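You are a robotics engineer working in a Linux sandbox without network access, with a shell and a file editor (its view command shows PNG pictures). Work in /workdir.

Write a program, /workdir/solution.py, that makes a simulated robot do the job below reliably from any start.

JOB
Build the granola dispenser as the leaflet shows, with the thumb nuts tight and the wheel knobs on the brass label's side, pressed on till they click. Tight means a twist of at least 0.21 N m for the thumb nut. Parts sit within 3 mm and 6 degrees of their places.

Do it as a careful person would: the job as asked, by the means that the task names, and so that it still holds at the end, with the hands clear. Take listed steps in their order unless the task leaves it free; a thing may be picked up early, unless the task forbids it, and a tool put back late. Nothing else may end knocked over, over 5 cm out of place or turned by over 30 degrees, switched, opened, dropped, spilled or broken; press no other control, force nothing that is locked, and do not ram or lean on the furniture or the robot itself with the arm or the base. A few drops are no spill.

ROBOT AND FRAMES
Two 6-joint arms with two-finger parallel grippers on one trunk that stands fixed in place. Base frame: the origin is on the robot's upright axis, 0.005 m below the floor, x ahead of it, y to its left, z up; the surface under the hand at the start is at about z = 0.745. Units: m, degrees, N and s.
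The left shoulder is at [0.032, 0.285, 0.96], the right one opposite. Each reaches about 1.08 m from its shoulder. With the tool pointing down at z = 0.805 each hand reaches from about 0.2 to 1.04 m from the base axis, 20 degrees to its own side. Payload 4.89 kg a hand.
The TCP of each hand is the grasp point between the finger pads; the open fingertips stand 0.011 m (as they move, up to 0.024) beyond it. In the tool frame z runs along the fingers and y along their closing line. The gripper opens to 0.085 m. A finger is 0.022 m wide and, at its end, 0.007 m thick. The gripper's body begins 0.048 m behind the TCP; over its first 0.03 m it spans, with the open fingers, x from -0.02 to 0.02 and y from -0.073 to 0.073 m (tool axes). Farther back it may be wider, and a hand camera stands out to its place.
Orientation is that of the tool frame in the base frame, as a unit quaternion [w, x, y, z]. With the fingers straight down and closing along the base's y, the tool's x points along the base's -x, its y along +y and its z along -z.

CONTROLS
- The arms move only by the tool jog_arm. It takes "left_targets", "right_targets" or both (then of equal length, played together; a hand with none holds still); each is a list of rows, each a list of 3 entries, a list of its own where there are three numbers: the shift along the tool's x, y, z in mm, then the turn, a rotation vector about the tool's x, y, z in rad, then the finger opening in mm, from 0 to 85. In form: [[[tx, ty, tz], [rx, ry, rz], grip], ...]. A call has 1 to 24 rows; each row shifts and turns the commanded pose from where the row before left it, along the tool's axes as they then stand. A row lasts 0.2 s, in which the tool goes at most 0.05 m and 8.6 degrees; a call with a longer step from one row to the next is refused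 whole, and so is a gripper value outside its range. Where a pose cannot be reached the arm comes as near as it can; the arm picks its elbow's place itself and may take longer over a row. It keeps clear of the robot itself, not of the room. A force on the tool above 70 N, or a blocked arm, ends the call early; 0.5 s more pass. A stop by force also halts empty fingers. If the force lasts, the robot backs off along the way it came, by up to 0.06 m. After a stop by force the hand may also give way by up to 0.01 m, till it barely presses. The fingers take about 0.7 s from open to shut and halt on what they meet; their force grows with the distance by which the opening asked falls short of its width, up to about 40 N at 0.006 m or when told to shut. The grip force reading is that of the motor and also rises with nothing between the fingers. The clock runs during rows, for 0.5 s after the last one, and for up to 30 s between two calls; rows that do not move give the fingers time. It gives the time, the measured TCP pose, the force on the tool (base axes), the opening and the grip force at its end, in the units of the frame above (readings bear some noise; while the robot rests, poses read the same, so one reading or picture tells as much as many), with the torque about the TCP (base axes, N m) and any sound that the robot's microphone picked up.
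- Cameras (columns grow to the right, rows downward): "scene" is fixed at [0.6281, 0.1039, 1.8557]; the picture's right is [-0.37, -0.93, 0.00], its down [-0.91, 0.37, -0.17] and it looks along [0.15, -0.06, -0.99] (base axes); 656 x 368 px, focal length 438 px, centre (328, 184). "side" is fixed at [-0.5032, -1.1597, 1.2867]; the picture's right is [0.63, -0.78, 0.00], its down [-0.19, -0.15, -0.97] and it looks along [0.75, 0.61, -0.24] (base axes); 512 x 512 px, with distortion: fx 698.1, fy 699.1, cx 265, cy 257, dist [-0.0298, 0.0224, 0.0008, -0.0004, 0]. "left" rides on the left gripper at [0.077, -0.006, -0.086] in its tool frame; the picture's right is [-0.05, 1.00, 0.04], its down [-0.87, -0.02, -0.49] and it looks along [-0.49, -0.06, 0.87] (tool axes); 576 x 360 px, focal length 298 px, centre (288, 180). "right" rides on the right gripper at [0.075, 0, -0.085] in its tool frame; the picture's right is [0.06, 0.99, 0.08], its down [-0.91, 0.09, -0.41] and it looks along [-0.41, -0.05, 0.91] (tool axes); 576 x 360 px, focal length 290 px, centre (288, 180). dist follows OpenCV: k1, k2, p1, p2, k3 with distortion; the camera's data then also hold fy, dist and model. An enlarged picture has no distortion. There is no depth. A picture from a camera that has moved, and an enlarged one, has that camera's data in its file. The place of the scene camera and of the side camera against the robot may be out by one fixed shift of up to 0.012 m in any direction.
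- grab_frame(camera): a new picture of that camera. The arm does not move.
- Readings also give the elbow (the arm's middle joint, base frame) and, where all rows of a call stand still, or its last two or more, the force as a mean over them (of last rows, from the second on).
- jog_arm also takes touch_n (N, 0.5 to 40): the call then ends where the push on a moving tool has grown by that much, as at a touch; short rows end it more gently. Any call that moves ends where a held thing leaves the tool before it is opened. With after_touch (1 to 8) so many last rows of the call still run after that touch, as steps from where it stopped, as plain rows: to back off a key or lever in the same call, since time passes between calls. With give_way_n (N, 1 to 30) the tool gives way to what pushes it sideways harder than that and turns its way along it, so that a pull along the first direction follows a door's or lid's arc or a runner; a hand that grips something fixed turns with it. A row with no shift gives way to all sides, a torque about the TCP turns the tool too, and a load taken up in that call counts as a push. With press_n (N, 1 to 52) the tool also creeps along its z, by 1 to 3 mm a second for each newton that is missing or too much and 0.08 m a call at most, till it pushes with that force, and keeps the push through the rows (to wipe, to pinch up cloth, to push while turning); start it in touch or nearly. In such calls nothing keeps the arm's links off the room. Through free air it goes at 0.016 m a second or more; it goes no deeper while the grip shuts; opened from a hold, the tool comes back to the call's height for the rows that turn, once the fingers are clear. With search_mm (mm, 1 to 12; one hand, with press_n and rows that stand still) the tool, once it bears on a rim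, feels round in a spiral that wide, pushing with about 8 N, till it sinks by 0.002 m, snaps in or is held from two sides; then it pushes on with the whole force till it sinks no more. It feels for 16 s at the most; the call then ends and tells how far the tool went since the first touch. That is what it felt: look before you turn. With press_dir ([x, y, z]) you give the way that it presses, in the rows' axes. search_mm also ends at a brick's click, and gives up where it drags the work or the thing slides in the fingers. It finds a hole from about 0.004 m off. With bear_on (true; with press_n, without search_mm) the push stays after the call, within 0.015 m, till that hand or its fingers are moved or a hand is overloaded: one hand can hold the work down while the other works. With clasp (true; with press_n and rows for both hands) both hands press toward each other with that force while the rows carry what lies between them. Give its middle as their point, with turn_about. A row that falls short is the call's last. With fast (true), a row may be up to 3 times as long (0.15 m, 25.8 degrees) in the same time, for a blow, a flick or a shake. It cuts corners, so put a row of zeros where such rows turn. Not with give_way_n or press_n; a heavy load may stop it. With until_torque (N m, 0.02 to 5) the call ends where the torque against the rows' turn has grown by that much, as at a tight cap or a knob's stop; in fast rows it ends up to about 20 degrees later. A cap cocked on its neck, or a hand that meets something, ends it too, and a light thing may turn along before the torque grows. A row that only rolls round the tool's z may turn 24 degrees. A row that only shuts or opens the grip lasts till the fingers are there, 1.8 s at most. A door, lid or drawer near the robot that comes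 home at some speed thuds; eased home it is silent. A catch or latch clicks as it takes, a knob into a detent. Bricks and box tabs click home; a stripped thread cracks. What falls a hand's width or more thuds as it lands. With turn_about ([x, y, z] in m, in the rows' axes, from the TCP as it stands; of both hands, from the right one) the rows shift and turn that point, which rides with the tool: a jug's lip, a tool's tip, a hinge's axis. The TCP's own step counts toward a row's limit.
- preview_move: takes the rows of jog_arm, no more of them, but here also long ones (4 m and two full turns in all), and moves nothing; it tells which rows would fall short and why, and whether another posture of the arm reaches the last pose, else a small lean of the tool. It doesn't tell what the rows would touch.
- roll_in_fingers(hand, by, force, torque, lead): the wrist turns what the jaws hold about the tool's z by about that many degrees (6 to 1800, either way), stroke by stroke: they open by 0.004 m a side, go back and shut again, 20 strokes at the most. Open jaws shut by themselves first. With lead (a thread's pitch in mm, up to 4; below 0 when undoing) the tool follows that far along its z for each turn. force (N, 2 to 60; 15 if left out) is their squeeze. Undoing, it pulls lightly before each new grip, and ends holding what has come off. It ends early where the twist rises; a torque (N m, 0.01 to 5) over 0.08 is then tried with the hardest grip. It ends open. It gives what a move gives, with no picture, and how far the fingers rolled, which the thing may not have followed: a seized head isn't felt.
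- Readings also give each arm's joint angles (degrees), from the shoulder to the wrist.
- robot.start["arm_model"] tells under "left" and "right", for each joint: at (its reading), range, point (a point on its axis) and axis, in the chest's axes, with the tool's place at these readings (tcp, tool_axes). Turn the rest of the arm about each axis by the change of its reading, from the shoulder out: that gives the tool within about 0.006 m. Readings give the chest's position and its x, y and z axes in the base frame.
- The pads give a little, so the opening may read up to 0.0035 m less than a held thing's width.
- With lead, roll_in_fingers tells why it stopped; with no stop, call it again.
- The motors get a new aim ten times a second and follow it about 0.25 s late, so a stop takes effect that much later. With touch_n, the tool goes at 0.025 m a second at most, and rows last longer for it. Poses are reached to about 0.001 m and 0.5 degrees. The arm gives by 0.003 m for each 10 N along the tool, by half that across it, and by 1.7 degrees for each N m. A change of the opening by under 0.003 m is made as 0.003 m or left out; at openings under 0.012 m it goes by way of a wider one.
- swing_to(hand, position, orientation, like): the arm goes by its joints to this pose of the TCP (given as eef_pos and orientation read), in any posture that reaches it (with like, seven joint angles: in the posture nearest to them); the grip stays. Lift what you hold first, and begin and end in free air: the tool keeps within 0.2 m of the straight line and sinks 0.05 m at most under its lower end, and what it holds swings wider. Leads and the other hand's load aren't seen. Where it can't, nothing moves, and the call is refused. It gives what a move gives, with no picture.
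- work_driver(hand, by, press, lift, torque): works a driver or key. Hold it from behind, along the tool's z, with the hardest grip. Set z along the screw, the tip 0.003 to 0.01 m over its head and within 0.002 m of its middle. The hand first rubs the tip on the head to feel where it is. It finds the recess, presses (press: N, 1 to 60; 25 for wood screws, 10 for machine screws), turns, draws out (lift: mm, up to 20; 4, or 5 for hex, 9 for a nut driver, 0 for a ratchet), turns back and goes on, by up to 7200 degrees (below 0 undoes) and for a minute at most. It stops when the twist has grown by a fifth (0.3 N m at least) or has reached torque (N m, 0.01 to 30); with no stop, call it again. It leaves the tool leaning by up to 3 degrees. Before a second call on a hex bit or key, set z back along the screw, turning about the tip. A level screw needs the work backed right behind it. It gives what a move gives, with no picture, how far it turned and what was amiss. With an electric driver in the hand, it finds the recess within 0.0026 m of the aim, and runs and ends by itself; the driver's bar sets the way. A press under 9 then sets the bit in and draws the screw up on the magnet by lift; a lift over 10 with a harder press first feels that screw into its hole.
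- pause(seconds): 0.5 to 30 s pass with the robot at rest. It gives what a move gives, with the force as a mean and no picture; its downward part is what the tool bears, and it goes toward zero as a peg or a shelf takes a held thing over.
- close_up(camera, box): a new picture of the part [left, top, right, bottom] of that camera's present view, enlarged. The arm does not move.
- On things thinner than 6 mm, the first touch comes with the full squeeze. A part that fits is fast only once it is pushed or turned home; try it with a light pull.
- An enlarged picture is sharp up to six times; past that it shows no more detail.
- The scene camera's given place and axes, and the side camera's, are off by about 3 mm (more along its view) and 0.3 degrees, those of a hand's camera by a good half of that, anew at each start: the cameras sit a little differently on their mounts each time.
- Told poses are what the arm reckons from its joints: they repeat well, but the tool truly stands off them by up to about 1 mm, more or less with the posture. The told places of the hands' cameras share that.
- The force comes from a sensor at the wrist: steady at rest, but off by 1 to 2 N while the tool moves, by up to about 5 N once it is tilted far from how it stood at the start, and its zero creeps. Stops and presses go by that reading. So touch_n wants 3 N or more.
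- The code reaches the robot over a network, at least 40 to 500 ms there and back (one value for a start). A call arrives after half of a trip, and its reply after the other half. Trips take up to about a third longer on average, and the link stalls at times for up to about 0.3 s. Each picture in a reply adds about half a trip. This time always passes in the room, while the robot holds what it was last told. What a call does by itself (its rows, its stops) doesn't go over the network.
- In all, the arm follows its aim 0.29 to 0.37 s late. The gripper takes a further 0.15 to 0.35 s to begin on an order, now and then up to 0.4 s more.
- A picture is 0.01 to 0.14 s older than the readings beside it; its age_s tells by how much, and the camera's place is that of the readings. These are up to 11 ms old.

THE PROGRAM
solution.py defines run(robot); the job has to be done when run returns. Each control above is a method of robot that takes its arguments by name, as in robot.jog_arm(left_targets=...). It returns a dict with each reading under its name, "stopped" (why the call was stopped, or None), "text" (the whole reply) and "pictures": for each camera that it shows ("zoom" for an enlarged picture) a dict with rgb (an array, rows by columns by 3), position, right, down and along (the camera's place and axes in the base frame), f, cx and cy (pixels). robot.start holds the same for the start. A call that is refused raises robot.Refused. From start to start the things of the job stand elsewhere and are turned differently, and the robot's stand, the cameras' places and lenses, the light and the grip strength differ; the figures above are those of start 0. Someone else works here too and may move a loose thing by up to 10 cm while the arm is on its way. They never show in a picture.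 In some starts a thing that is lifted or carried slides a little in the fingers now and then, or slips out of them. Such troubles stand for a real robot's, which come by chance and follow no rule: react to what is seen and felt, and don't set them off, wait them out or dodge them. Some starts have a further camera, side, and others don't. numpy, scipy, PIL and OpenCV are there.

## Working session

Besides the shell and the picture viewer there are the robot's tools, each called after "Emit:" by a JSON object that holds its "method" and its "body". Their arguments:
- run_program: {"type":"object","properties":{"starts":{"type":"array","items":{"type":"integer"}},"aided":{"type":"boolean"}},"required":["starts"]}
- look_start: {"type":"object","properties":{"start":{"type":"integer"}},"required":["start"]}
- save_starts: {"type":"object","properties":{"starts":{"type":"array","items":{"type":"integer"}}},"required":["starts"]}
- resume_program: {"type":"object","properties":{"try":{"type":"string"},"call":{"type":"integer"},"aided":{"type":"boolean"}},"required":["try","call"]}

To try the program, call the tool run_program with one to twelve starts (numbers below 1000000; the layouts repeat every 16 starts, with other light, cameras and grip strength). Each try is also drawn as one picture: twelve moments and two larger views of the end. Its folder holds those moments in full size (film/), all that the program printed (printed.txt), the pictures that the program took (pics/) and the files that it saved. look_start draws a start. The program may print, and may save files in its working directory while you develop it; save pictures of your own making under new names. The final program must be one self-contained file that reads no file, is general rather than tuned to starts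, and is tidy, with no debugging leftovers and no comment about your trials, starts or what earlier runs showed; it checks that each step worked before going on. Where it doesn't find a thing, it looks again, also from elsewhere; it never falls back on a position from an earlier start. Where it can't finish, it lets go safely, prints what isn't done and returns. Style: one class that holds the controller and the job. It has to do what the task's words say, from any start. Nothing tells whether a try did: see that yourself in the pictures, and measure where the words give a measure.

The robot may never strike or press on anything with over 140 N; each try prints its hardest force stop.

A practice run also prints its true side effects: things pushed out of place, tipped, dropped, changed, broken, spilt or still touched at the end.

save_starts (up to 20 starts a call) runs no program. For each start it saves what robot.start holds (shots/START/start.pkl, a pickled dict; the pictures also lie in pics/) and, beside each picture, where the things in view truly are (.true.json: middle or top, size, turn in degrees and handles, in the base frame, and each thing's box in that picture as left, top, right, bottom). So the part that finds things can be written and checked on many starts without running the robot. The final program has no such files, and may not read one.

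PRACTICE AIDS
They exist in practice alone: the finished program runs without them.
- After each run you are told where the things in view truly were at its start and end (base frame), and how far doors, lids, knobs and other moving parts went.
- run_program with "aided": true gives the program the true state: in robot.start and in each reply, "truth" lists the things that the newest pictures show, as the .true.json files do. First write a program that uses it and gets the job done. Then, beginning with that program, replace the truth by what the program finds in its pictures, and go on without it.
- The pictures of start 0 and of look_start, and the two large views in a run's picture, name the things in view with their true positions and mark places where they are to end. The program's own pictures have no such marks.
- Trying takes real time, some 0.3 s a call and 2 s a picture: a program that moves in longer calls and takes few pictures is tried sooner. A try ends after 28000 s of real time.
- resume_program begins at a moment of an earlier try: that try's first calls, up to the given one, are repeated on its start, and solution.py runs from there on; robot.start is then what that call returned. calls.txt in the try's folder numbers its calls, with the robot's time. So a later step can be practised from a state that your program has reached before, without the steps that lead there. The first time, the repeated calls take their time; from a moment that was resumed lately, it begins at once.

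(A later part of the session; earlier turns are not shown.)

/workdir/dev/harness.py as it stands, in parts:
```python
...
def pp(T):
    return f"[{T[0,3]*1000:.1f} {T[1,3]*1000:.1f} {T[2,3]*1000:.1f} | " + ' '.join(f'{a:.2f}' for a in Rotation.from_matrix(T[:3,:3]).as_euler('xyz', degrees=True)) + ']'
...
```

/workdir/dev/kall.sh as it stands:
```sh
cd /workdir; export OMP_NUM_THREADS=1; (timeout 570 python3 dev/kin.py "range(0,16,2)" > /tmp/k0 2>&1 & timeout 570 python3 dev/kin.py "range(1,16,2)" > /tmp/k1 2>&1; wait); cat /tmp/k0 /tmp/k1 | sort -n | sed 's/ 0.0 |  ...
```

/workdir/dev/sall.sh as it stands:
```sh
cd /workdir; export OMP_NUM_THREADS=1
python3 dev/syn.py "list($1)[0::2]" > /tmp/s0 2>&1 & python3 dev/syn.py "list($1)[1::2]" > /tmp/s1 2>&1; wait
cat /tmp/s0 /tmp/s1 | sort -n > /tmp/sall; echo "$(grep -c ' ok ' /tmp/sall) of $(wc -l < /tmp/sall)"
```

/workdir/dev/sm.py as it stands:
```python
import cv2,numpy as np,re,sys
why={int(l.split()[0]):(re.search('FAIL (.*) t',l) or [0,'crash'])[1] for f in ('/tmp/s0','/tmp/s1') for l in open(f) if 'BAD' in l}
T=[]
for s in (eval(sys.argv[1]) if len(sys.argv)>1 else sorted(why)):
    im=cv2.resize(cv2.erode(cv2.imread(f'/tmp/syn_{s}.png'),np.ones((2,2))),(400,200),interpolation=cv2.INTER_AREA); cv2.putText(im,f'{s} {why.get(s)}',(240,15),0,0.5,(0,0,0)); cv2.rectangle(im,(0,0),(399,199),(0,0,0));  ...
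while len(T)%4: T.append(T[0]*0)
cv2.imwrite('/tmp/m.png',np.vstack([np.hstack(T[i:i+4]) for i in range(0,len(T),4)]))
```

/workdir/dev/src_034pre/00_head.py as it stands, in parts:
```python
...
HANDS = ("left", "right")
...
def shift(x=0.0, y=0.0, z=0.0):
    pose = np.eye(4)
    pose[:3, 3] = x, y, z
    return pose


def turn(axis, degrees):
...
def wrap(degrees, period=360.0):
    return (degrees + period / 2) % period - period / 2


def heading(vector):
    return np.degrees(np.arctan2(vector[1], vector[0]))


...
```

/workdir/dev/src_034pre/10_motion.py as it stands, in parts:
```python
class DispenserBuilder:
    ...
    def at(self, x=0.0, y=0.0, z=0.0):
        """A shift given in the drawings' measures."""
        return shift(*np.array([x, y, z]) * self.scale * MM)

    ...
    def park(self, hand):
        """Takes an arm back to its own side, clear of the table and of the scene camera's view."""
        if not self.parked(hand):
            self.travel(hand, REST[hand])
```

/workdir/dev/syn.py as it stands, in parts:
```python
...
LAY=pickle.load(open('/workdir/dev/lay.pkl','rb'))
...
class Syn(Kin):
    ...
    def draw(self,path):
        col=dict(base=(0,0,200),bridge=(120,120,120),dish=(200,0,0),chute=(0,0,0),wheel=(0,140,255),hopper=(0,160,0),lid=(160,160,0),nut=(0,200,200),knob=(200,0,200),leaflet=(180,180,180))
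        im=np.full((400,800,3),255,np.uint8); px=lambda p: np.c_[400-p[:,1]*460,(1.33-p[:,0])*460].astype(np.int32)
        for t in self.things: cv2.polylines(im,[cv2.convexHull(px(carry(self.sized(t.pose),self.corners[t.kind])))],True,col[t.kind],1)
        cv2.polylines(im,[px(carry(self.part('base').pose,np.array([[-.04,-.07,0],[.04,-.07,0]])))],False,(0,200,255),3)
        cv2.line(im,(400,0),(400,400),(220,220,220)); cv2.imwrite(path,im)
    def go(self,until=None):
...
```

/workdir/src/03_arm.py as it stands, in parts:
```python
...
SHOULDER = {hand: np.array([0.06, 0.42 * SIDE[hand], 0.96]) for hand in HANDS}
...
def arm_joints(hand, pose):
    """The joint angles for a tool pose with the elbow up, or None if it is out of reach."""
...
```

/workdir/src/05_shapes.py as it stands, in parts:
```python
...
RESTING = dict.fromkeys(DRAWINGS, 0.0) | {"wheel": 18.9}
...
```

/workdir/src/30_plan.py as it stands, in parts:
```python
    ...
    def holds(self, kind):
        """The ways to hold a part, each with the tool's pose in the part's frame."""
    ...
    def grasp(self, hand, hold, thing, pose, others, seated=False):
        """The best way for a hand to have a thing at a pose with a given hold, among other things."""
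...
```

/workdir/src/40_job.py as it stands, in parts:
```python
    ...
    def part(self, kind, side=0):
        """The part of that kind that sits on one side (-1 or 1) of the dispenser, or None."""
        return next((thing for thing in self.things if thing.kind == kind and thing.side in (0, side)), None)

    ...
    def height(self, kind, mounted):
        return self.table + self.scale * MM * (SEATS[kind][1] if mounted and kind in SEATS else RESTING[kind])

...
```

```bash
cd /workdir && bash dev/kall.sh | cut -c1-330
```

```text
0 |di r-10:1.6 r0:0.5 |br r0:0.4 |dr DRAW [105.5 10.8 0.00] 0.103>0.001 t0 |nu r0:2.5 l0:3.1 |ch r0:1.7 l-45:5.9 |wh l0:0.4 l0:0.3 |kn l60:3.4 r60:5.2 |ho r0:0.5 l-45:6.1 |li r-20:5.4 r-20:5.1 rows 1559 t 27
1 |di r-20:2.4 l-10:3.9S r0:2.1 |br r-10:0.7 |dr DRAW [-6.7 -32.9 10.00] 0.056>0.001 t-10 |nu l0:3.5 r0:2.8 |ch r-10:0.5 l-30:4.5 |wh l0:1.2 r0:2.0 |kn r60:2.9 r60:3.2 |ho l-38:4.2 r-45:8.3 |li r-20:3.4 l-30:5.0 rows 1787 t 32
2 |di l0:1.7 l0:0.8 |br l10:2.0 |dr DRAW [29.2 131.0 70.00] 0.235>0.000 t10 |nu l-10:3.9S l0:1.8 l-20:4.2S l0:1.8 |ch l0:0.5 l-30:1.8 |wh l0:0.2 l10:0.6 |kn l-45:3.3 l-45:4.0 |ho l0:0.5 r0:3.4S l0:1.5 |li l20:3.8 r-20:9.8S l-20:4.9 rows 1691 t 39
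3 |di r-10:1.5 r-20:0.8 |br r-10:0.4 |dr DRAW [-150.0 0.0 0.00] 0.140>0.000 t-10 |nu r0:1.5 r-10:3.7S r0:1.6 |ch r-10:0.7 r0:0.7 |wh r0:0.2 r30:1.0 |kn r-45:3.4 r-45:3.4 |ho r-10:0.2 r-10:0.3 |li r20:3.6 l10:8.6S r20:4.7 rows 1487 t 29
4 |di r0:1.8 r0:0.7 |br r0:0.8 |dr |nu r0:3.5 l0:4.6S r0:2.9 |ch r0:0.3 l-20:3.7S r0:1.4 |wh r-20:0.9 r0:0.8 |kn r60:2.8 r60:2.8 |ma r-30:2.9S |ho r-10:1.0 r-10:0.8 |li r-20:3.4 r-30:6.6 rows 1633 t 34
5 |di l-10:1.7 r-20:15.1S l10:2.1 |br l0:0.5 |dr DRAW [0.3 -33.5 0.00] 0.029>0.000 t0 |nu r0:2.8 l0:2.8 |ch l-10:0.5 r-20:3.4 |wh r0:0.8 l0:1.9 |kn l60:3.4 r60:4.0 |ho l-20:2.3 l-20:9.2S l0:0.6 |li l-30:4.1 r-20:4.3 rows 1875 t 34
6 |di r38:5.3 l-20:2.1 |br l-20:1.0 |dr DRAW [184.8 -62.3 0.00] 0.192>0.000 t-20 |nu l0:2.0 l0:1.8 |ch l0:0.7 r0:1.6 |wh r0:0.8 l0:1.5 |kn l-45:3.5 r0:6.3S l60:4.7 |ho l0:0.1 r-30:10.7S r-10:0.7 |li r-20:5.0 l10:5.2 rows 1763 t 35
7 |di l0:1.8 l-20:2.7 |br l0:0.6 |dr |nu l0:2.5 l0:1.8 |ch l0:0.4 r-38:3.7 |wh r0:1.7 l0:2.0 |kn l60:3.2 l38:4.0 |ma l0:2.2S l-20:7.2S |ho l-10:0.6 r-52:7.2S l0:1.8 |li l-20:3.6 l-20:3.8 rows 1600 t 30
8 |di l-10:2.0 r20:3.3 |br l0:1.8 |dr DRAW [0.0 0.0 -10.00] 0.017>0.000 t0 |nu l0:5.2S r0:3.2 l0:3.2 |ch l-10:0.5 r-20:1.9 |wh r0:0.9 l-10:2.1 |kn r60:4.2 r60:3.0 |ho l-20:2.3 r-20:4.0S l-10:1.8 |li l-20:3.8 r-30:5.8 rows 1964 t 36
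9 |di l-20:1.9 r-10:3.7S l-20:1.9 |br l-10:0.5 |dr DRAW [146.7 -31.2 -0.00] 0.150>0.000 t-10 |nu l0:1.6 r0:4.4S l0:2.8 |ch l-10:0.7 l-10:0.9 |wh l0:0.4 l-30:9.4S l0:0.3 |kn l-45:3.5 l-45:3.5 |ho l0:0.3 l-10:0.5 |li l-10:3.7 l20:3.6 rows 1675 t 30
10 |di r-10:1.9 r0:0.7 |br r-10:0.8 |dr |nu l0:3.1 r0:3.1 |ch l-10:2.5 r-45:5.2 |wh r0:1.2 r10:0.8 |kn r60:3.0 r-45:4.0 |ma r-45:7.2S |ho r-30:1.7 l-30:3.2 |li l-20:3.8 l45:8.7 rows 1554 t 28
11 |di l10:2.0 r0:2.1 |br r-20:1.3 |dr |nu l0:2.8 r0:2.9 |ma l-38:5.9S |ch l0:0.3 l-10:0.6 |wh l0:0.6 l0:0.7 |kn l60:2.8 l60:3.2 |ho l0:0.7 r-20:2.4 |li r-30:4.0 l-38:6.0 rows 1643 t 27
12 |di r0:1.3 r0:0.2 |br r10:0.5 |dr DRAW [-29.7 -4.2 0.00] 0.026>0.000 t0 |nu r0:1.9 r0:2.0 |ch r0:0.6 l-10:2.2 |wh r0:1.5 r45:1.6 |kn r60:3.3 r-45:3.9 |ma r-30:8.6S |ho r0:0.3 l-20:2.0 |li r-20:5.3 r30:4.8 rows 1494 t 28
13 |di l-10:1.5 l0:0.5 |br l-10:0.5 |dr DRAW [-129.1 39.5 -10.00] 0.160>0.006 t-10 |nu l0:2.2 r0:3.0 |ch l0:1.8 r-45:6.3 |wh l0:1.7 r-30:10.2S r0:0.4 |kn r60:3.3 l-45:4.6 |ho l0:0.4 r-20:2.0 |li l-20:5.3 r-20:5.3 rows 1799 t 28
14 |di l-10:3.4 r0:3.6S l-20:1.9 |br l-10:0.4 |dr DRAW [149.8 16.5 0.00] 0.144>0.000 t-10 |nu l0:1.6 r0:2.8 |ch r-20:1.2 l0:1.8 |wh l0:0.3 r0:2.1 |kn l60:4.7 l-45:3.5 |ho l0:0.2 r-30:11.1S r-20:1.2 |li r-30:4.2 l20:5.0 rows 1804 t 30
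15 |di r0:1.8 r-20:1.4 |br r0:0.7 |dr |nu l0:2.7 r0:2.8 |ch l-10:1.5 r-38:4.9S r-30:2.4 |wh r0:0.8 l10:3.0 |kn l60:3.0 l60:3.3 |ho l-30:1.9 r-20:2.4 |li r-20:3.2 l-30:4.9 rows 1660 t 29
```

```bash
cd /workdir && bash dev/sall.sh "range(120,270)"; grep -E 'BAD|HIT|!!|FEW|NOLAB|IK' /tmp/sall | cut -c1-400
```

```text
Still running in the background as job /tmp/bash_jobs.1000/ef83c31511fa (pid 10961).
```

```bash
cd /workdir && grep -H "Trying again" runs/033_start*/printed.txt runs/029_start*/printed.txt | sed 's/runs\///; s/\/printed.txt//' ; cat dev/ctx.sh
```

```text
033_start100:Trying again: the fingers missed the dish.
033_start101:Trying again: the wheel lies the other way round.
033_start102:Trying again: the fingers missed the chute.
033_start93:Trying again: the fingers missed the dish.
033_start93:Trying again: the wheel lies the other way round.
033_start93:Trying again: the wheel lies the other way round.
033_start94:Trying again: the wheel lies the other way round.
033_start94:Trying again: the wheel lies the other way round.
033_start95:Trying again: the wheel lies the other way round.
033_start95:Trying again: the wheel lies the other way round.
033_start96:Trying again: the fingers missed the dish.
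033_start97:Trying again: the knob slipped out of the fingers.
033_start97:Trying again: the knob slipped out of the fingers.
033_start97:Trying again: the hopper doesn't go in.
033_start97:Trying again: the fingers missed the lid.
033_start98:Trying again: the wheel lies the other way round.
033_start98:Trying again: the wheel lies the other way round.
029_start72:Trying again: the nut slipped out of the fingers.
029_start72:Trying again: the hopper slipped out of the fingers.
029_start82:Trying again: the bridge couldn't be measured.
029_start82:Trying again: the bridge couldn't be measured.
029_start82:Trying again: the nut slipped out of the fingers.
029_start82:Trying again: the hopper slipped out of the fingers.
029_start83:Trying again: the bridge doesn't go in.
029_start83:Trying again: the fingers missed the bridge.
029_start83:Trying again: the bridge doesn't go in.
029_start83:Trying again: the bridge doesn't sit well in the fingers.
029_start83:Trying again: the bridge doesn't sit well in the fingers.
029_start83:Trying again: the bridge doesn't go in.
029_start83:Trying again: the bridge doesn't sit well in the fingers.
029_start84:Trying again: the dish slipped out of the fingers.
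029_start84:Trying again: the chute slipped out of the fingers.
029_start84:Trying again: the wheel lies the other way round.
029_start85:Trying again: the fingers missed the chute.
029_start86:Trying again: the fingers missed the bridge.
029_start87:Trying again: the fingers missed the bridge.
029_start87:Trying again: the wheel lies the other way round.
029_start87:Trying again: the hopper slipped out of the fingers.
029_start90:Trying again: the chute slipped out of the fingers.
029_start90:Trying again: no arm can bring a chute to its place.
029_start90:Trying again: no arm can bring a chute to its place.
029_start90:Trying again: no arm can bring a chute to its place.
#!/bin/bash
# ctx.sh run pattern before after [max]
grep -v "close_up\|travel miss\|grab_frame\|checkpoint" /workdir/runs/$1/log.txt | grep -m${5:-9} -B$3 -A$4 "$2" | sed "s/'left_targets'/L/; s/'right_targets'/R/; s/ x \[.*//; s/jog_arm //; s/the force on the tool changed.*/TOUCH/; s/; the commanded pose.*//; s/ M\[[^]]*\]//; s/ (\(left\|right\) hand)//; s/'//g" | cut -c1-${W:-170}
```

```bash
cd /workdir && for r in 033_start100 033_start102 033_start93 033_start96 033_start97 029_start85 029_start86; do echo == $r; W=150 dev/ctx.sh $r "fingers missed" 8 0 1; done
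```

```text
== 033_start100
79 {R: 5, touch_n: 12} 167.4 r [0.6876, -0.3537, 0.8397] F[0.2, -0.4, 0.2] w0.0696 g0.1 
   # fit dish [80] share 0.91 [688.3 -353.4 734.1 | 0.00 -0.00 -53.72]
   # look dish moved [0.5 1.0 -0.7 | 0.00 0.00 0.11]
81 {R: 3} 169.4 r [0.6881, -0.3535, 0.8039] F[0.0, -0.3, -0.2] w0.0696 g0.0 
82 {R: 11, touch_n: 5} 172.4 r [0.6888, -0.3536, 0.7586] F[0.4, -0.3, 0.2] w0.0696 g0.0 
   # fit dish [83] share 0.18 [686.2 -356.3 735.1 | 0.00 -0.00 -50.76]
   # look dish moved [1.1 -3.5 0.9 | 0.00 0.00 2.96]
84 {R: 7} 175.4 r [0.6887, -0.3536, 0.838] F[-0.1, -0.2, -0.6] w0.0696 g0.0 
   # Trying again: the fingers missed the dish.
== 033_start102
202 {R: 3, touch_n: 12} 717.9 r [0.8432, -0.4373, 0.8997] F[0.0, -0.1, 0.8] w0.0661 g0.1 
   # fit chute [203] share 0.86 [844.2 -437.3 749.4 | 0.01 -0.00 -99.12]
   # look chute moved [-0.4 0.6 -0.6 | -0.00 -0.00 -0.06]
204 {R: 3} 719.8 r [0.8439, -0.4378, 0.8649] F[0.0, 0.2, 0.8] w0.0661 g0.1 
205 {R: 10, touch_n: 5} 722.7 r [0.8444, -0.4377, 0.8202] F[0.2, 0.1, 0.8] w0.0661 g0.0 
   # fit chute [206] share 0.16 [846.3 -439.9 750.3 | 0.01 -0.00 -99.14]
   # look chute moved [2.2 2.5 0.9 | 0.00 0.00 -0.02]
207 {R: 7} 725.6 r [0.8443, -0.4377, 0.8995] F[-0.1, 0.1, 0.2] w0.0661 g0.1 
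   # Trying again: the fingers missed the chute.
== 033_start93
64 {L: 3} 132.7 l [0.7272, -0.0502, 0.8083] F[0.3, -0.4, 0.6] w0.0691 g0.0 
65 {L: 10, touch_n: 5} 135.4 l [0.7348, -0.0523, 0.7647] F[0.9, -0.9, -0.2] w0.0691 g0.0 
   # fit dish [66] share 0.37 [737.0 -52.9 739.5 | -0.00 0.00 -19.07]
   # look dish moved [-0.0 0.1 1.2 | -0.00 -0.00 0.08]
67 {L: 2} 137.8 l [0.7347, -0.0523, 0.7648] F[-0.1, -1.6, 1.6] w0.0 g36.1 
   # width 0.0 0.055355560947551646
68 {L: 2} 139.7 l [0.7346, -0.0525, 0.7638] F[0.9, -0.3, -0.1] w0.0691 g0.0 
69 {L: 7} 141.8 l [0.7216, -0.0483, 0.8438] F[1.0, -0.5, 0.0] w0.0691 g0.2 
   # Trying again: the fingers missed the dish.
== 033_start96
67 {R: 6, touch_n: 12} 134.0 r [0.7672, 0.1326, 0.851] F[-0.3, -0.9, 0.5] w0.0691 g0.1 
   # fit dish [68] share 0.87 [775.0 147.1 744.1 | 0.00 0.00 67.21]
   # look dish moved [0.7 -1.3 -1.0 | 0.00 0.00 0.06]
69 {R: 3} 135.9 r [0.7719, 0.1375, 0.8149] F[-0.7, 0.0, 0.6] w0.0691 g0.0 
70 {R: 10, touch_n: 5} 138.8 r [0.7747, 0.1448, 0.7703] F[-0.3, -0.4, 0.2] w0.0691 g0.0 
   # fit dish [71] share 0.24 [771.5 150.4 745.1 | 0.00 0.00 65.64]
   # look dish moved [1.7 4.5 1.0 | 0.00 0.00 -1.56]
72 {R: 7} 141.7 r [0.7687, 0.1319, 0.8499] F[-0.1, 0.1, 0.3] w0.0691 g0.0 
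   # Trying again: the fingers missed the dish.
== 033_start97
550 {R: 5, touch_n: 12} 1567.6 r [0.7661, -0.4661, 0.8537] F[0.7, -0.2, -0.8] w0.0538 g0.1 
   # fit lid [551] share 0.81 [797.1 -457.8 741.0 | -0.00 0.01 -77.01]
   # look lid moved [-0.8 -1.1 0.4 | -0.00 0.00 -0.24]
552 {R: 3} 1569.0 r [0.7765, -0.4625, 0.8205] F[0.6, -0.3, -1.3] w0.0538 g0.0 
553 {R: 10, touch_n: 5} 1571.8 r [0.7914, -0.4595, 0.7785] F[0.3, -0.5, -1.0] w0.0538 g0.1 
   # fit lid [554] share 0.07 [799.0 -452.2 740.5 | -0.00 0.01 -79.54]
   # look lid moved [-5.1 3.2 -0.5 | 0.00 0.00 -2.54]
555 {R: 7} 1574.1 r [0.7646, -0.4653, 0.8531] F[0.6, -0.7, -1.2] w0.0538 g0.0 
   # Trying again: the fingers missed the lid.
== 029_start85
193 {L: 9, touch_n: 12} 710.7 l [0.6685, 0.2113, 0.885] F[0.5, -0.3, 0.9] w0.0675 g0.0 
   # fit chute [194] share 0.89 [684.8 207.2 732.9 | 0.01 0.00 -105.20]
   # look chute moved [-0.6 1.5 -0.6 | 0.01 -0.00 -0.10]
195 {L: 3} 712.3 l [0.675, 0.2094, 0.8497] F[0.4, 0.1, 1.2] w0.0675 g0.1 
196 {L: 10, touch_n: 5} 715.0 l [0.6828, 0.2072, 0.8061] F[0.4, 0.0, 0.4] w0.0675 g0.0 
   # fit chute [197] share 0.27 [684.8 207.7 733.7 | 0.01 0.00 -105.31]
   # look chute moved [-0.5 -0.1 0.9 | -0.00 0.00 -0.11]
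198 {L: 7} 717.7 l [0.6698, 0.2111, 0.8842] F[0.5, 0.4, 0.4] w0.0675 g0.1 
   # Trying again: the fingers missed the chute.
== 029_start86
   # plan cost 1.68 right tilt -30 w 0.056 bridge direct True
100 {R: 13} 253.5 r [0.6714, -0.0224, 0.9148] F[0.9, 0.3, 0.3] w0.0696 g0.0 
101 {R: 6, touch_n: 12} 258.0 r [0.6715, -0.0224, 0.8444] F[0.4, -0.1, 0.7] w0.0696 g0.2 
   # fit bridge [102] share 0.90 [680.1 21.5 750.2 | -0.01 -0.01 76.73]
   # look bridge moved [-0.0 0.9 -0.1 | 0.00 -0.01 -0.51]
103 {R: 3} 260.7 r [0.6733, -0.0048, 0.8135] F[0.3, -0.6, 0.7] w0.0696 g0.0 
104 {R: 11, touch_n: 5} 264.0 r [0.6783, 0.015, 0.7787] F[0.1, 0.6, 1.4] w0.0696 g0.3 stopped in row 11: TOUCH
105 {R: 7} 266.5 r [0.6691, -0.0222, 0.8445] F[0.2, 0.0, 0.4] w0.0696 g0.0 
   # Trying again: the fingers missed the bridge.
```

```bash
sleep 570; cat /tmp/s0 /tmp/s1 | wc -l
```

```text
108
```

```bash
sleep 570; cat /tmp/s0 /tmp/s1 | wc -l;  cat /tmp/s0 /tmp/s1 | grep -cE 'BAD'
```

```text
143
8
```

```bash
cd /workdir; head -1 /tmp/bash_jobs.1000/ef83c31511fa/stdout; grep BAD /tmp/sall | sed 's/\(!![^!]*\)\(\1\)*/\1/g' | cut -c1-330; echo; grep ' ok ' /tmp/sall | grep -E 'HIT|!!|FEW|NOLAB|IK' | awk '{printf "%s:", $1; for(i=2;i<=NF;i++) if ($i ~ /HIT|!!|FEW|NOLAB|IK/) printf " %s %s %s %s %s %s;", $(i-1), $i, $(i+1), $(i+2), $(i+3), $(i+4); print ""}' | cut -c1-200; python3 dev/sm.py
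```

```text
142 of 150
128 BAD |di r-10:0.6 l0:3.6S r10:1.9 |br r0:0.6 |dr |nu r0:3.3 r0:4.9 (nut 0pts) |ch r0:0.4 !!no arm can bring a chute to its place. FAIL second chute t 13
137 BAD |di l-10:0.2 r-10:3.7S l10:1.7 |br l0:0.3 |dr DRAW [118.6 -18.2 -0.00] 0.111>0.000 t0 |nu l-10:3.7S l0:1.6 r0:4.4S l0:2.8 |ch l-10:0.7 !!no arm can bring a chute to its place. FAIL second chute t 21
153 BAD |di l0:0.7 l-10:1.0 l-20:8.5S |br l0:0.7 |dr |nu l0:1.6 l10:5.1S l0:1.5 |ch l0:0.2 !!no arm can bring a chute to its place. FAIL second chute t 13
169 BAD |di l0:0.6 l0:0.7 |br l0:0.8 |dr DRAW [-5.5 -29.5 0.00] 0.022>0.000 t0 |nu l0:1.8 l0:1.8 |ch l0:0.1 l-30:2.4 |wh l-20:0.9 l38:3.7 |kn l60:2.9 l60:2.9 |ho l0:0.7 !!no arm can bring a hopper to its place. FAIL second hopper t 28
189 BAD |di l45:5.7 r-10:4.5S l-20:2.6 |br l38:3.1 l0:2.2S l0:2.0S |dr DRAW [172.1 141.7 50.00] 0.319>0.000 t38 |nu l0:1.8 r0:4.6S l0:2.9 |ch l0:0.5 !!no arm can bring a chute to its place. FAIL second chute t 37
217 BAD |di l-10:0.8 l10:0.8 |br l0:0.6 |dr DRAW [58.6 121.6 30.00] 0.202>0.000 t0 |nu l0:1.6 l-10:3.7S l0:1.6 |ch l0:0.6 l0:0.6 |wh l0:0.5 l0:0.6 |kn l60:3.8 l-45:3.2 |ho l0:0.2 !!no arm can bring a hopper to its place. FAIL second hopper t 28
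243 BAD |di r0:0.7 r-10:0.8 r-20:6.4S |br r0:0.8 |dr |nu r0:1.7 r0:1.7 |ch r-10:0.4 r-38:2.2 |wh r0:0.7 l-30:5.2S r-10:1.9 |kn r60:2.9 r60:3.2 |ho r-10:3.1 !!no arm can bring a hopper to its place. FAIL second hopper t 25
259 BAD |di r-10:0.2 r10:0.7 |br r-10:0.5 |dr DRAW [-13.0 -30.9 -80.00] 0.128>0.000 t-10 |nu r0:1.7 r-10:3.9S r0:1.7 |ch r0:0.1 r-20:0.8 |wh r10:0.9 r-20:1.1 |kn r60:2.9 r60:3.0 |ho r-30:5.8 !!no arm can bring a hopper to its place. FAIL second hopper t 27

124: t38 IK |nu l0:1.6 r0:2.8 |ch;
135: ok NOLABEL |di l30:2.4 r0:4.1S l-20:2.2;
188: t38 IK |nu r0:3.1 l0:4.1 |ch;
197: l-45:4.4 IK |ho l0:0.3 r-10:2.8 |li;
```

View /tmp/m.png

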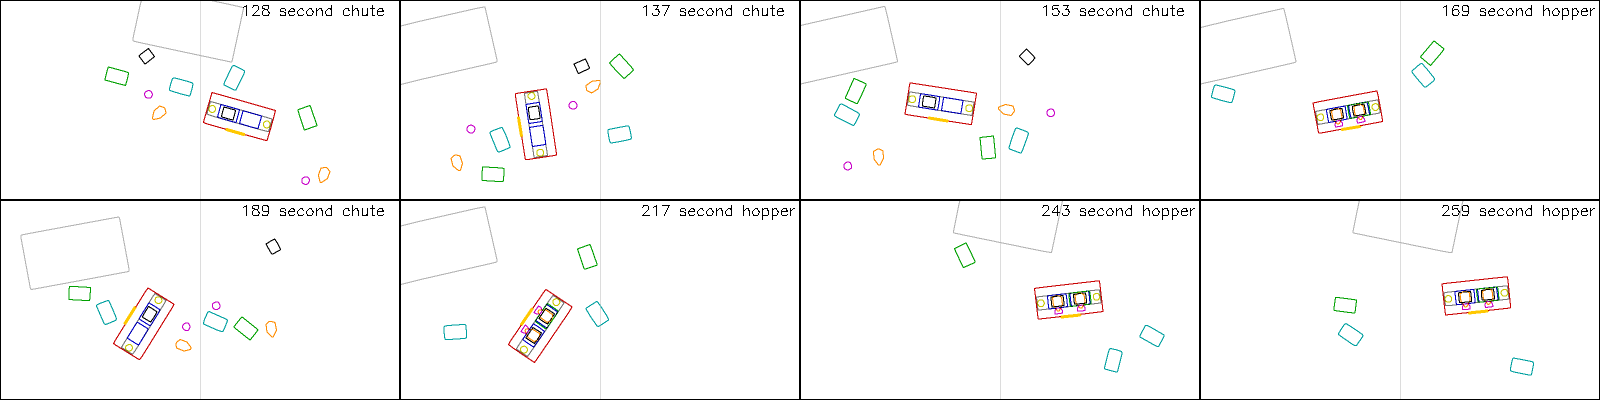

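```bash
cd /workdir && cat > dev/rmap.py <<'EOF'
import sys; KK=sys.argv[1:]; __name__='x'
exec(open('/workdir/dev/syn.py').read())
P=builtins.print
k=Syn(0); k.scale=0.97
for kind in KK:
    real=sorted([(round(float(min(np.linalg.norm(p[:2,3]-SHOULDER[h][:2]) for h in HANDS)),3), int(abs(wrap(heading(p[:3,0])-heading(p[:3,3]-SHOULDER[HANDS[int(p[1,3]<0)]]),180)))) for s in range(16) for kk,p in LAY[s][2] if kk==kind])[::-1][:7]
    out=[]
    for yaw in range(0,91,10):
        lo,hi=0.8,1.2
        for _ in range(7):
            r=(lo+hi)/2
            t=SimpleNamespace(kind=kind,pose=shift(0.06+r,0.42,k.table)@turn('z',yaw)@k.at(z=RESTING[kind]))
            ok=any(k.grasp('left',h,t,t.pose,[]).cost<np.inf for h in k.holds(kind))
            lo,hi=(r,hi) if ok else (lo,r)
        out.append(round(lo,3))
    P(kind,out,'real',real)
EOF
OMP_NUM_THREADS=1 python3 dev/rmap.py chute hopper dish lid wheel nut knob
```

```text
chute [1.081, 1.075, 1.066, 1.05, 1.034, 1.044, 1.059, 1.072, 1.078, 1.078] real [(1.058, 19), (1.042, 18), (1.039, 29), (1.028, 56), (0.99, 18), (0.978, 24), (0.973, 35)]
hopper [1.106, 1.103, 1.091, 1.072, 1.056, 1.069, 1.078, 1.081, 1.078, 1.072] real [(1.076, 43), (1.048, 43), (1.043, 42), (1.028, 63), (1.022, 77), (1.0, 18), (0.997, 54)]
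dish [1.066, 1.062, 1.053, 1.041, 1.056, 1.069, 1.078, 1.081, 1.075, 1.069] real [(0.94, 85), (0.935, 8), (0.916, 45), (0.876, 33), (0.845, 10), (0.842, 78), (0.841, 12)]
lid [1.078, 1.072, 1.062, 1.05, 1.031, 1.041, 1.056, 1.069, 1.075, 1.075] real [(1.013, 10), (1.009, 50), (0.979, 10), (0.972, 12), (0.959, 44), (0.952, 10), (0.918, 71)]
wheel [1.062, 1.056, 1.047, 1.034, 1.022, 1.041, 1.056, 1.066, 0.997, 0.997] real [(1.016, 63), (1.0, 51), (0.927, 73), (0.906, 51), (0.864, 8), (0.846, 58), (0.835, 59)]
nut [1.069, 1.069, 1.066, 1.069, 1.069, 1.066, 1.069, 1.069, 1.066, 1.069] real [(0.939, 70), (0.932, 5), (0.875, 6), (0.863, 60), (0.857, 31), (0.856, 61), (0.855, 27)]
knob [1.072, 1.072, 1.069, 1.072, 1.072, 1.069, 1.072, 1.072, 1.069, 1.072] real [(0.924, 28), (0.864, 59), (0.846, 83), (0.844, 88), (0.844, 2), (0.816, 7), (0.81, 48)]
```

```bash
cd /workdir && cat > /tmp/d.py <<'EOF'
import sys; __name__='x'
exec(open('/workdir/dev/syn.py').read())
P=builtins.print
k=Syn(0); k.scale=1.0; k.table=0.752
for h in HANDS: k.park(h)
# one bay at distance r from the left shoulder; yaw of the long axis against the radial direction
for kind in ('chute','wheel','hopper','lid'):
  P(kind)
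  for r in (0.79,0.81,0.83,0.85,0.87):
    out=[]
    for yaw in range(0,180,10):
        seat=shift(0.06+r,0.42,k.height(kind,True))@turn('z',yaw)
        t=SimpleNamespace(kind=kind,pose=seat)
        c=min(k.grasp('left',h,t,seat,[],True).cost for h in k.holds(kind))-0.4
        out.append('%3.1f'%c if c<99 else '---')
    P(r,' '.join(out))
EOF
OMP_NUM_THREADS=1 python3 /tmp/d.py
```

```text
chute
0.79 0.2 0.2 0.2 0.2 0.2 0.2 0.1 0.1 0.1 0.0 0.0 0.0 0.1 0.1 0.1 0.2 0.2 0.2
0.81 0.2 0.2 0.2 0.2 0.2 0.2 0.1 0.1 0.1 0.0 0.0 0.0 0.1 0.1 0.1 0.2 0.2 0.2
0.83 0.2 0.2 0.2 0.2 0.2 0.2 0.1 0.1 0.1 0.0 0.0 0.0 0.1 0.1 0.1 0.2 0.2 0.2
0.85 0.2 0.2 0.2 0.2 0.2 0.2 0.1 0.1 0.1 0.0 0.0 0.0 0.1 0.1 0.1 0.2 0.2 0.2
0.87 0.2 0.2 0.2 0.3 0.3 0.2 0.2 0.1 0.1 0.1 0.1 0.1 0.1 0.2 0.2 0.2 0.3 0.3
wheel
0.79 0.0 0.0 0.0 0.1 0.1 0.1 0.2 0.2 0.2 0.3 0.3 0.3 0.2 0.2 0.2 0.1 0.1 0.1
0.81 0.0 0.0 0.0 0.1 0.1 0.1 0.2 0.2 0.2 0.3 0.3 0.3 0.2 0.2 0.2 0.1 0.1 0.1
0.83 0.0 0.0 0.0 0.1 0.1 0.1 0.2 0.2 0.2 0.3 0.3 0.3 0.2 0.2 0.2 0.1 0.1 0.1
0.85 0.0 0.0 0.0 0.1 0.1 0.1 0.2 0.2 0.2 0.3 0.3 0.3 0.2 0.2 0.2 0.1 0.1 0.1
0.87 0.0 0.0 0.0 0.1 0.1 0.2 0.2 0.2 0.4 1.5 0.5 0.3 0.3 0.2 0.2 0.1 0.1 0.1
hopper
0.79 0.0 0.0 0.0 0.1 0.1 0.1 0.2 0.2 0.2 0.3 0.3 0.3 0.2 0.2 0.2 0.1 0.1 0.1
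0.81 0.0 0.0 0.0 0.1 0.1 0.1 0.2 0.2 0.2 0.3 0.3 0.3 0.2 0.2 0.2 0.1 0.1 0.1
0.83 0.1 0.1 0.1 0.1 0.2 0.2 0.2 0.3 0.4 1.4 0.5 0.3 0.3 0.3 0.2 0.2 0.2 0.1
0.85 0.1 0.1 0.1 0.1 0.2 0.2 0.4 0.4 0.8 3.6 1.2 0.5 0.4 0.3 0.2 0.2 0.1 0.1
0.87 0.1 0.1 0.1 0.1 0.3 0.3 0.4 0.7 1.6 --- 2.7 0.7 0.4 0.4 0.4 0.2 0.1 0.1
lid
0.79 1.2 1.2 1.2 1.2 1.2 1.1 1.1 1.1 1.0 1.0 1.0 1.0 1.0 1.1 1.1 1.1 1.2 1.2
0.81 1.5 1.2 1.2 1.2 1.2 1.1 1.1 1.1 1.0 1.0 1.0 1.0 1.0 1.1 1.1 1.1 1.2 1.2
0.83 1.5 1.5 1.2 1.2 1.2 1.1 1.1 1.1 1.0 1.0 1.0 1.0 1.0 1.1 1.1 1.1 1.2 1.4
0.85 1.5 1.5 1.4 1.2 1.2 1.1 1.1 1.1 1.0 1.0 1.0 1.0 1.0 1.1 1.1 1.1 1.4 1.6
0.87 1.5 1.5 1.5 1.4 1.2 1.1 1.1 1.1 1.0 1.0 1.0 1.0 1.0 1.1 1.1 1.3 1.6 1.6
```

```bash
cd /workdir && grep -E '^(135|197) ' /tmp/sall; cat > /tmp/d.py <<'EOF'
import sys; __name__='x'
exec(open('/workdir/dev/syn.py').read())
P=builtins.print
k=Syn(135); k.draw('/tmp/a.png'); P(pp(k.part('base').pose))
class S2(Syn):
    def jog(self,h,poses,still=0,**o):
        for p in poses:
            if arm_joints(h,p) is None: P('IK',[sys._getframe(i).f_code.co_name for i in (4,3,2,1)],pp(p),self.J[h]); break
        return Syn.jog(self,h,poses,still,**o)
S2(197).go()
EOF
OMP_NUM_THREADS=1 python3 /tmp/d.py
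```

```text
135 ok NOLABEL |di l30:2.4 r0:4.1S l-20:2.2 |br l-20:1.2 l0:2.2S |dr DRAW [91.8 174.6 60.00] 0.218>0.000 t-20 |nu l0:1.8 l0:3.3 |ch l0:0.6 l-20:1.1 |wh l0:0.3 r0:1.7 |kn l60:4.7 l60:3.6 |ho l0:0.1 l0:0.3 |li l-20:3.9 r-30:5.8 t 36
197 ok |di l-10:0.4 l10:0.7 |br l0:0.5 |dr DRAW [94.7 100.8 10.00] 0.167>0.000 t-10 |nu l0:1.5 l0:1.5 |ch l0:0.4 r0:1.4 |wh r0:0.8 l0:1.5 |kn l-45:3.8 r0:6.6S l-45:4.4 IK |ho l0:0.3 r-10:2.8 |li r-20:3.1 l-20:4.6 t 34
[959.8 174.8 748.0 | 0.00 0.00 126.48]
IK ['pick', 'pick', 'travel', 'slide'] [474.8 280.0 884.8 | 180.00 45.00 180.00] [  1.4    9.44 154.77 209.21  90.99   0.99]
```

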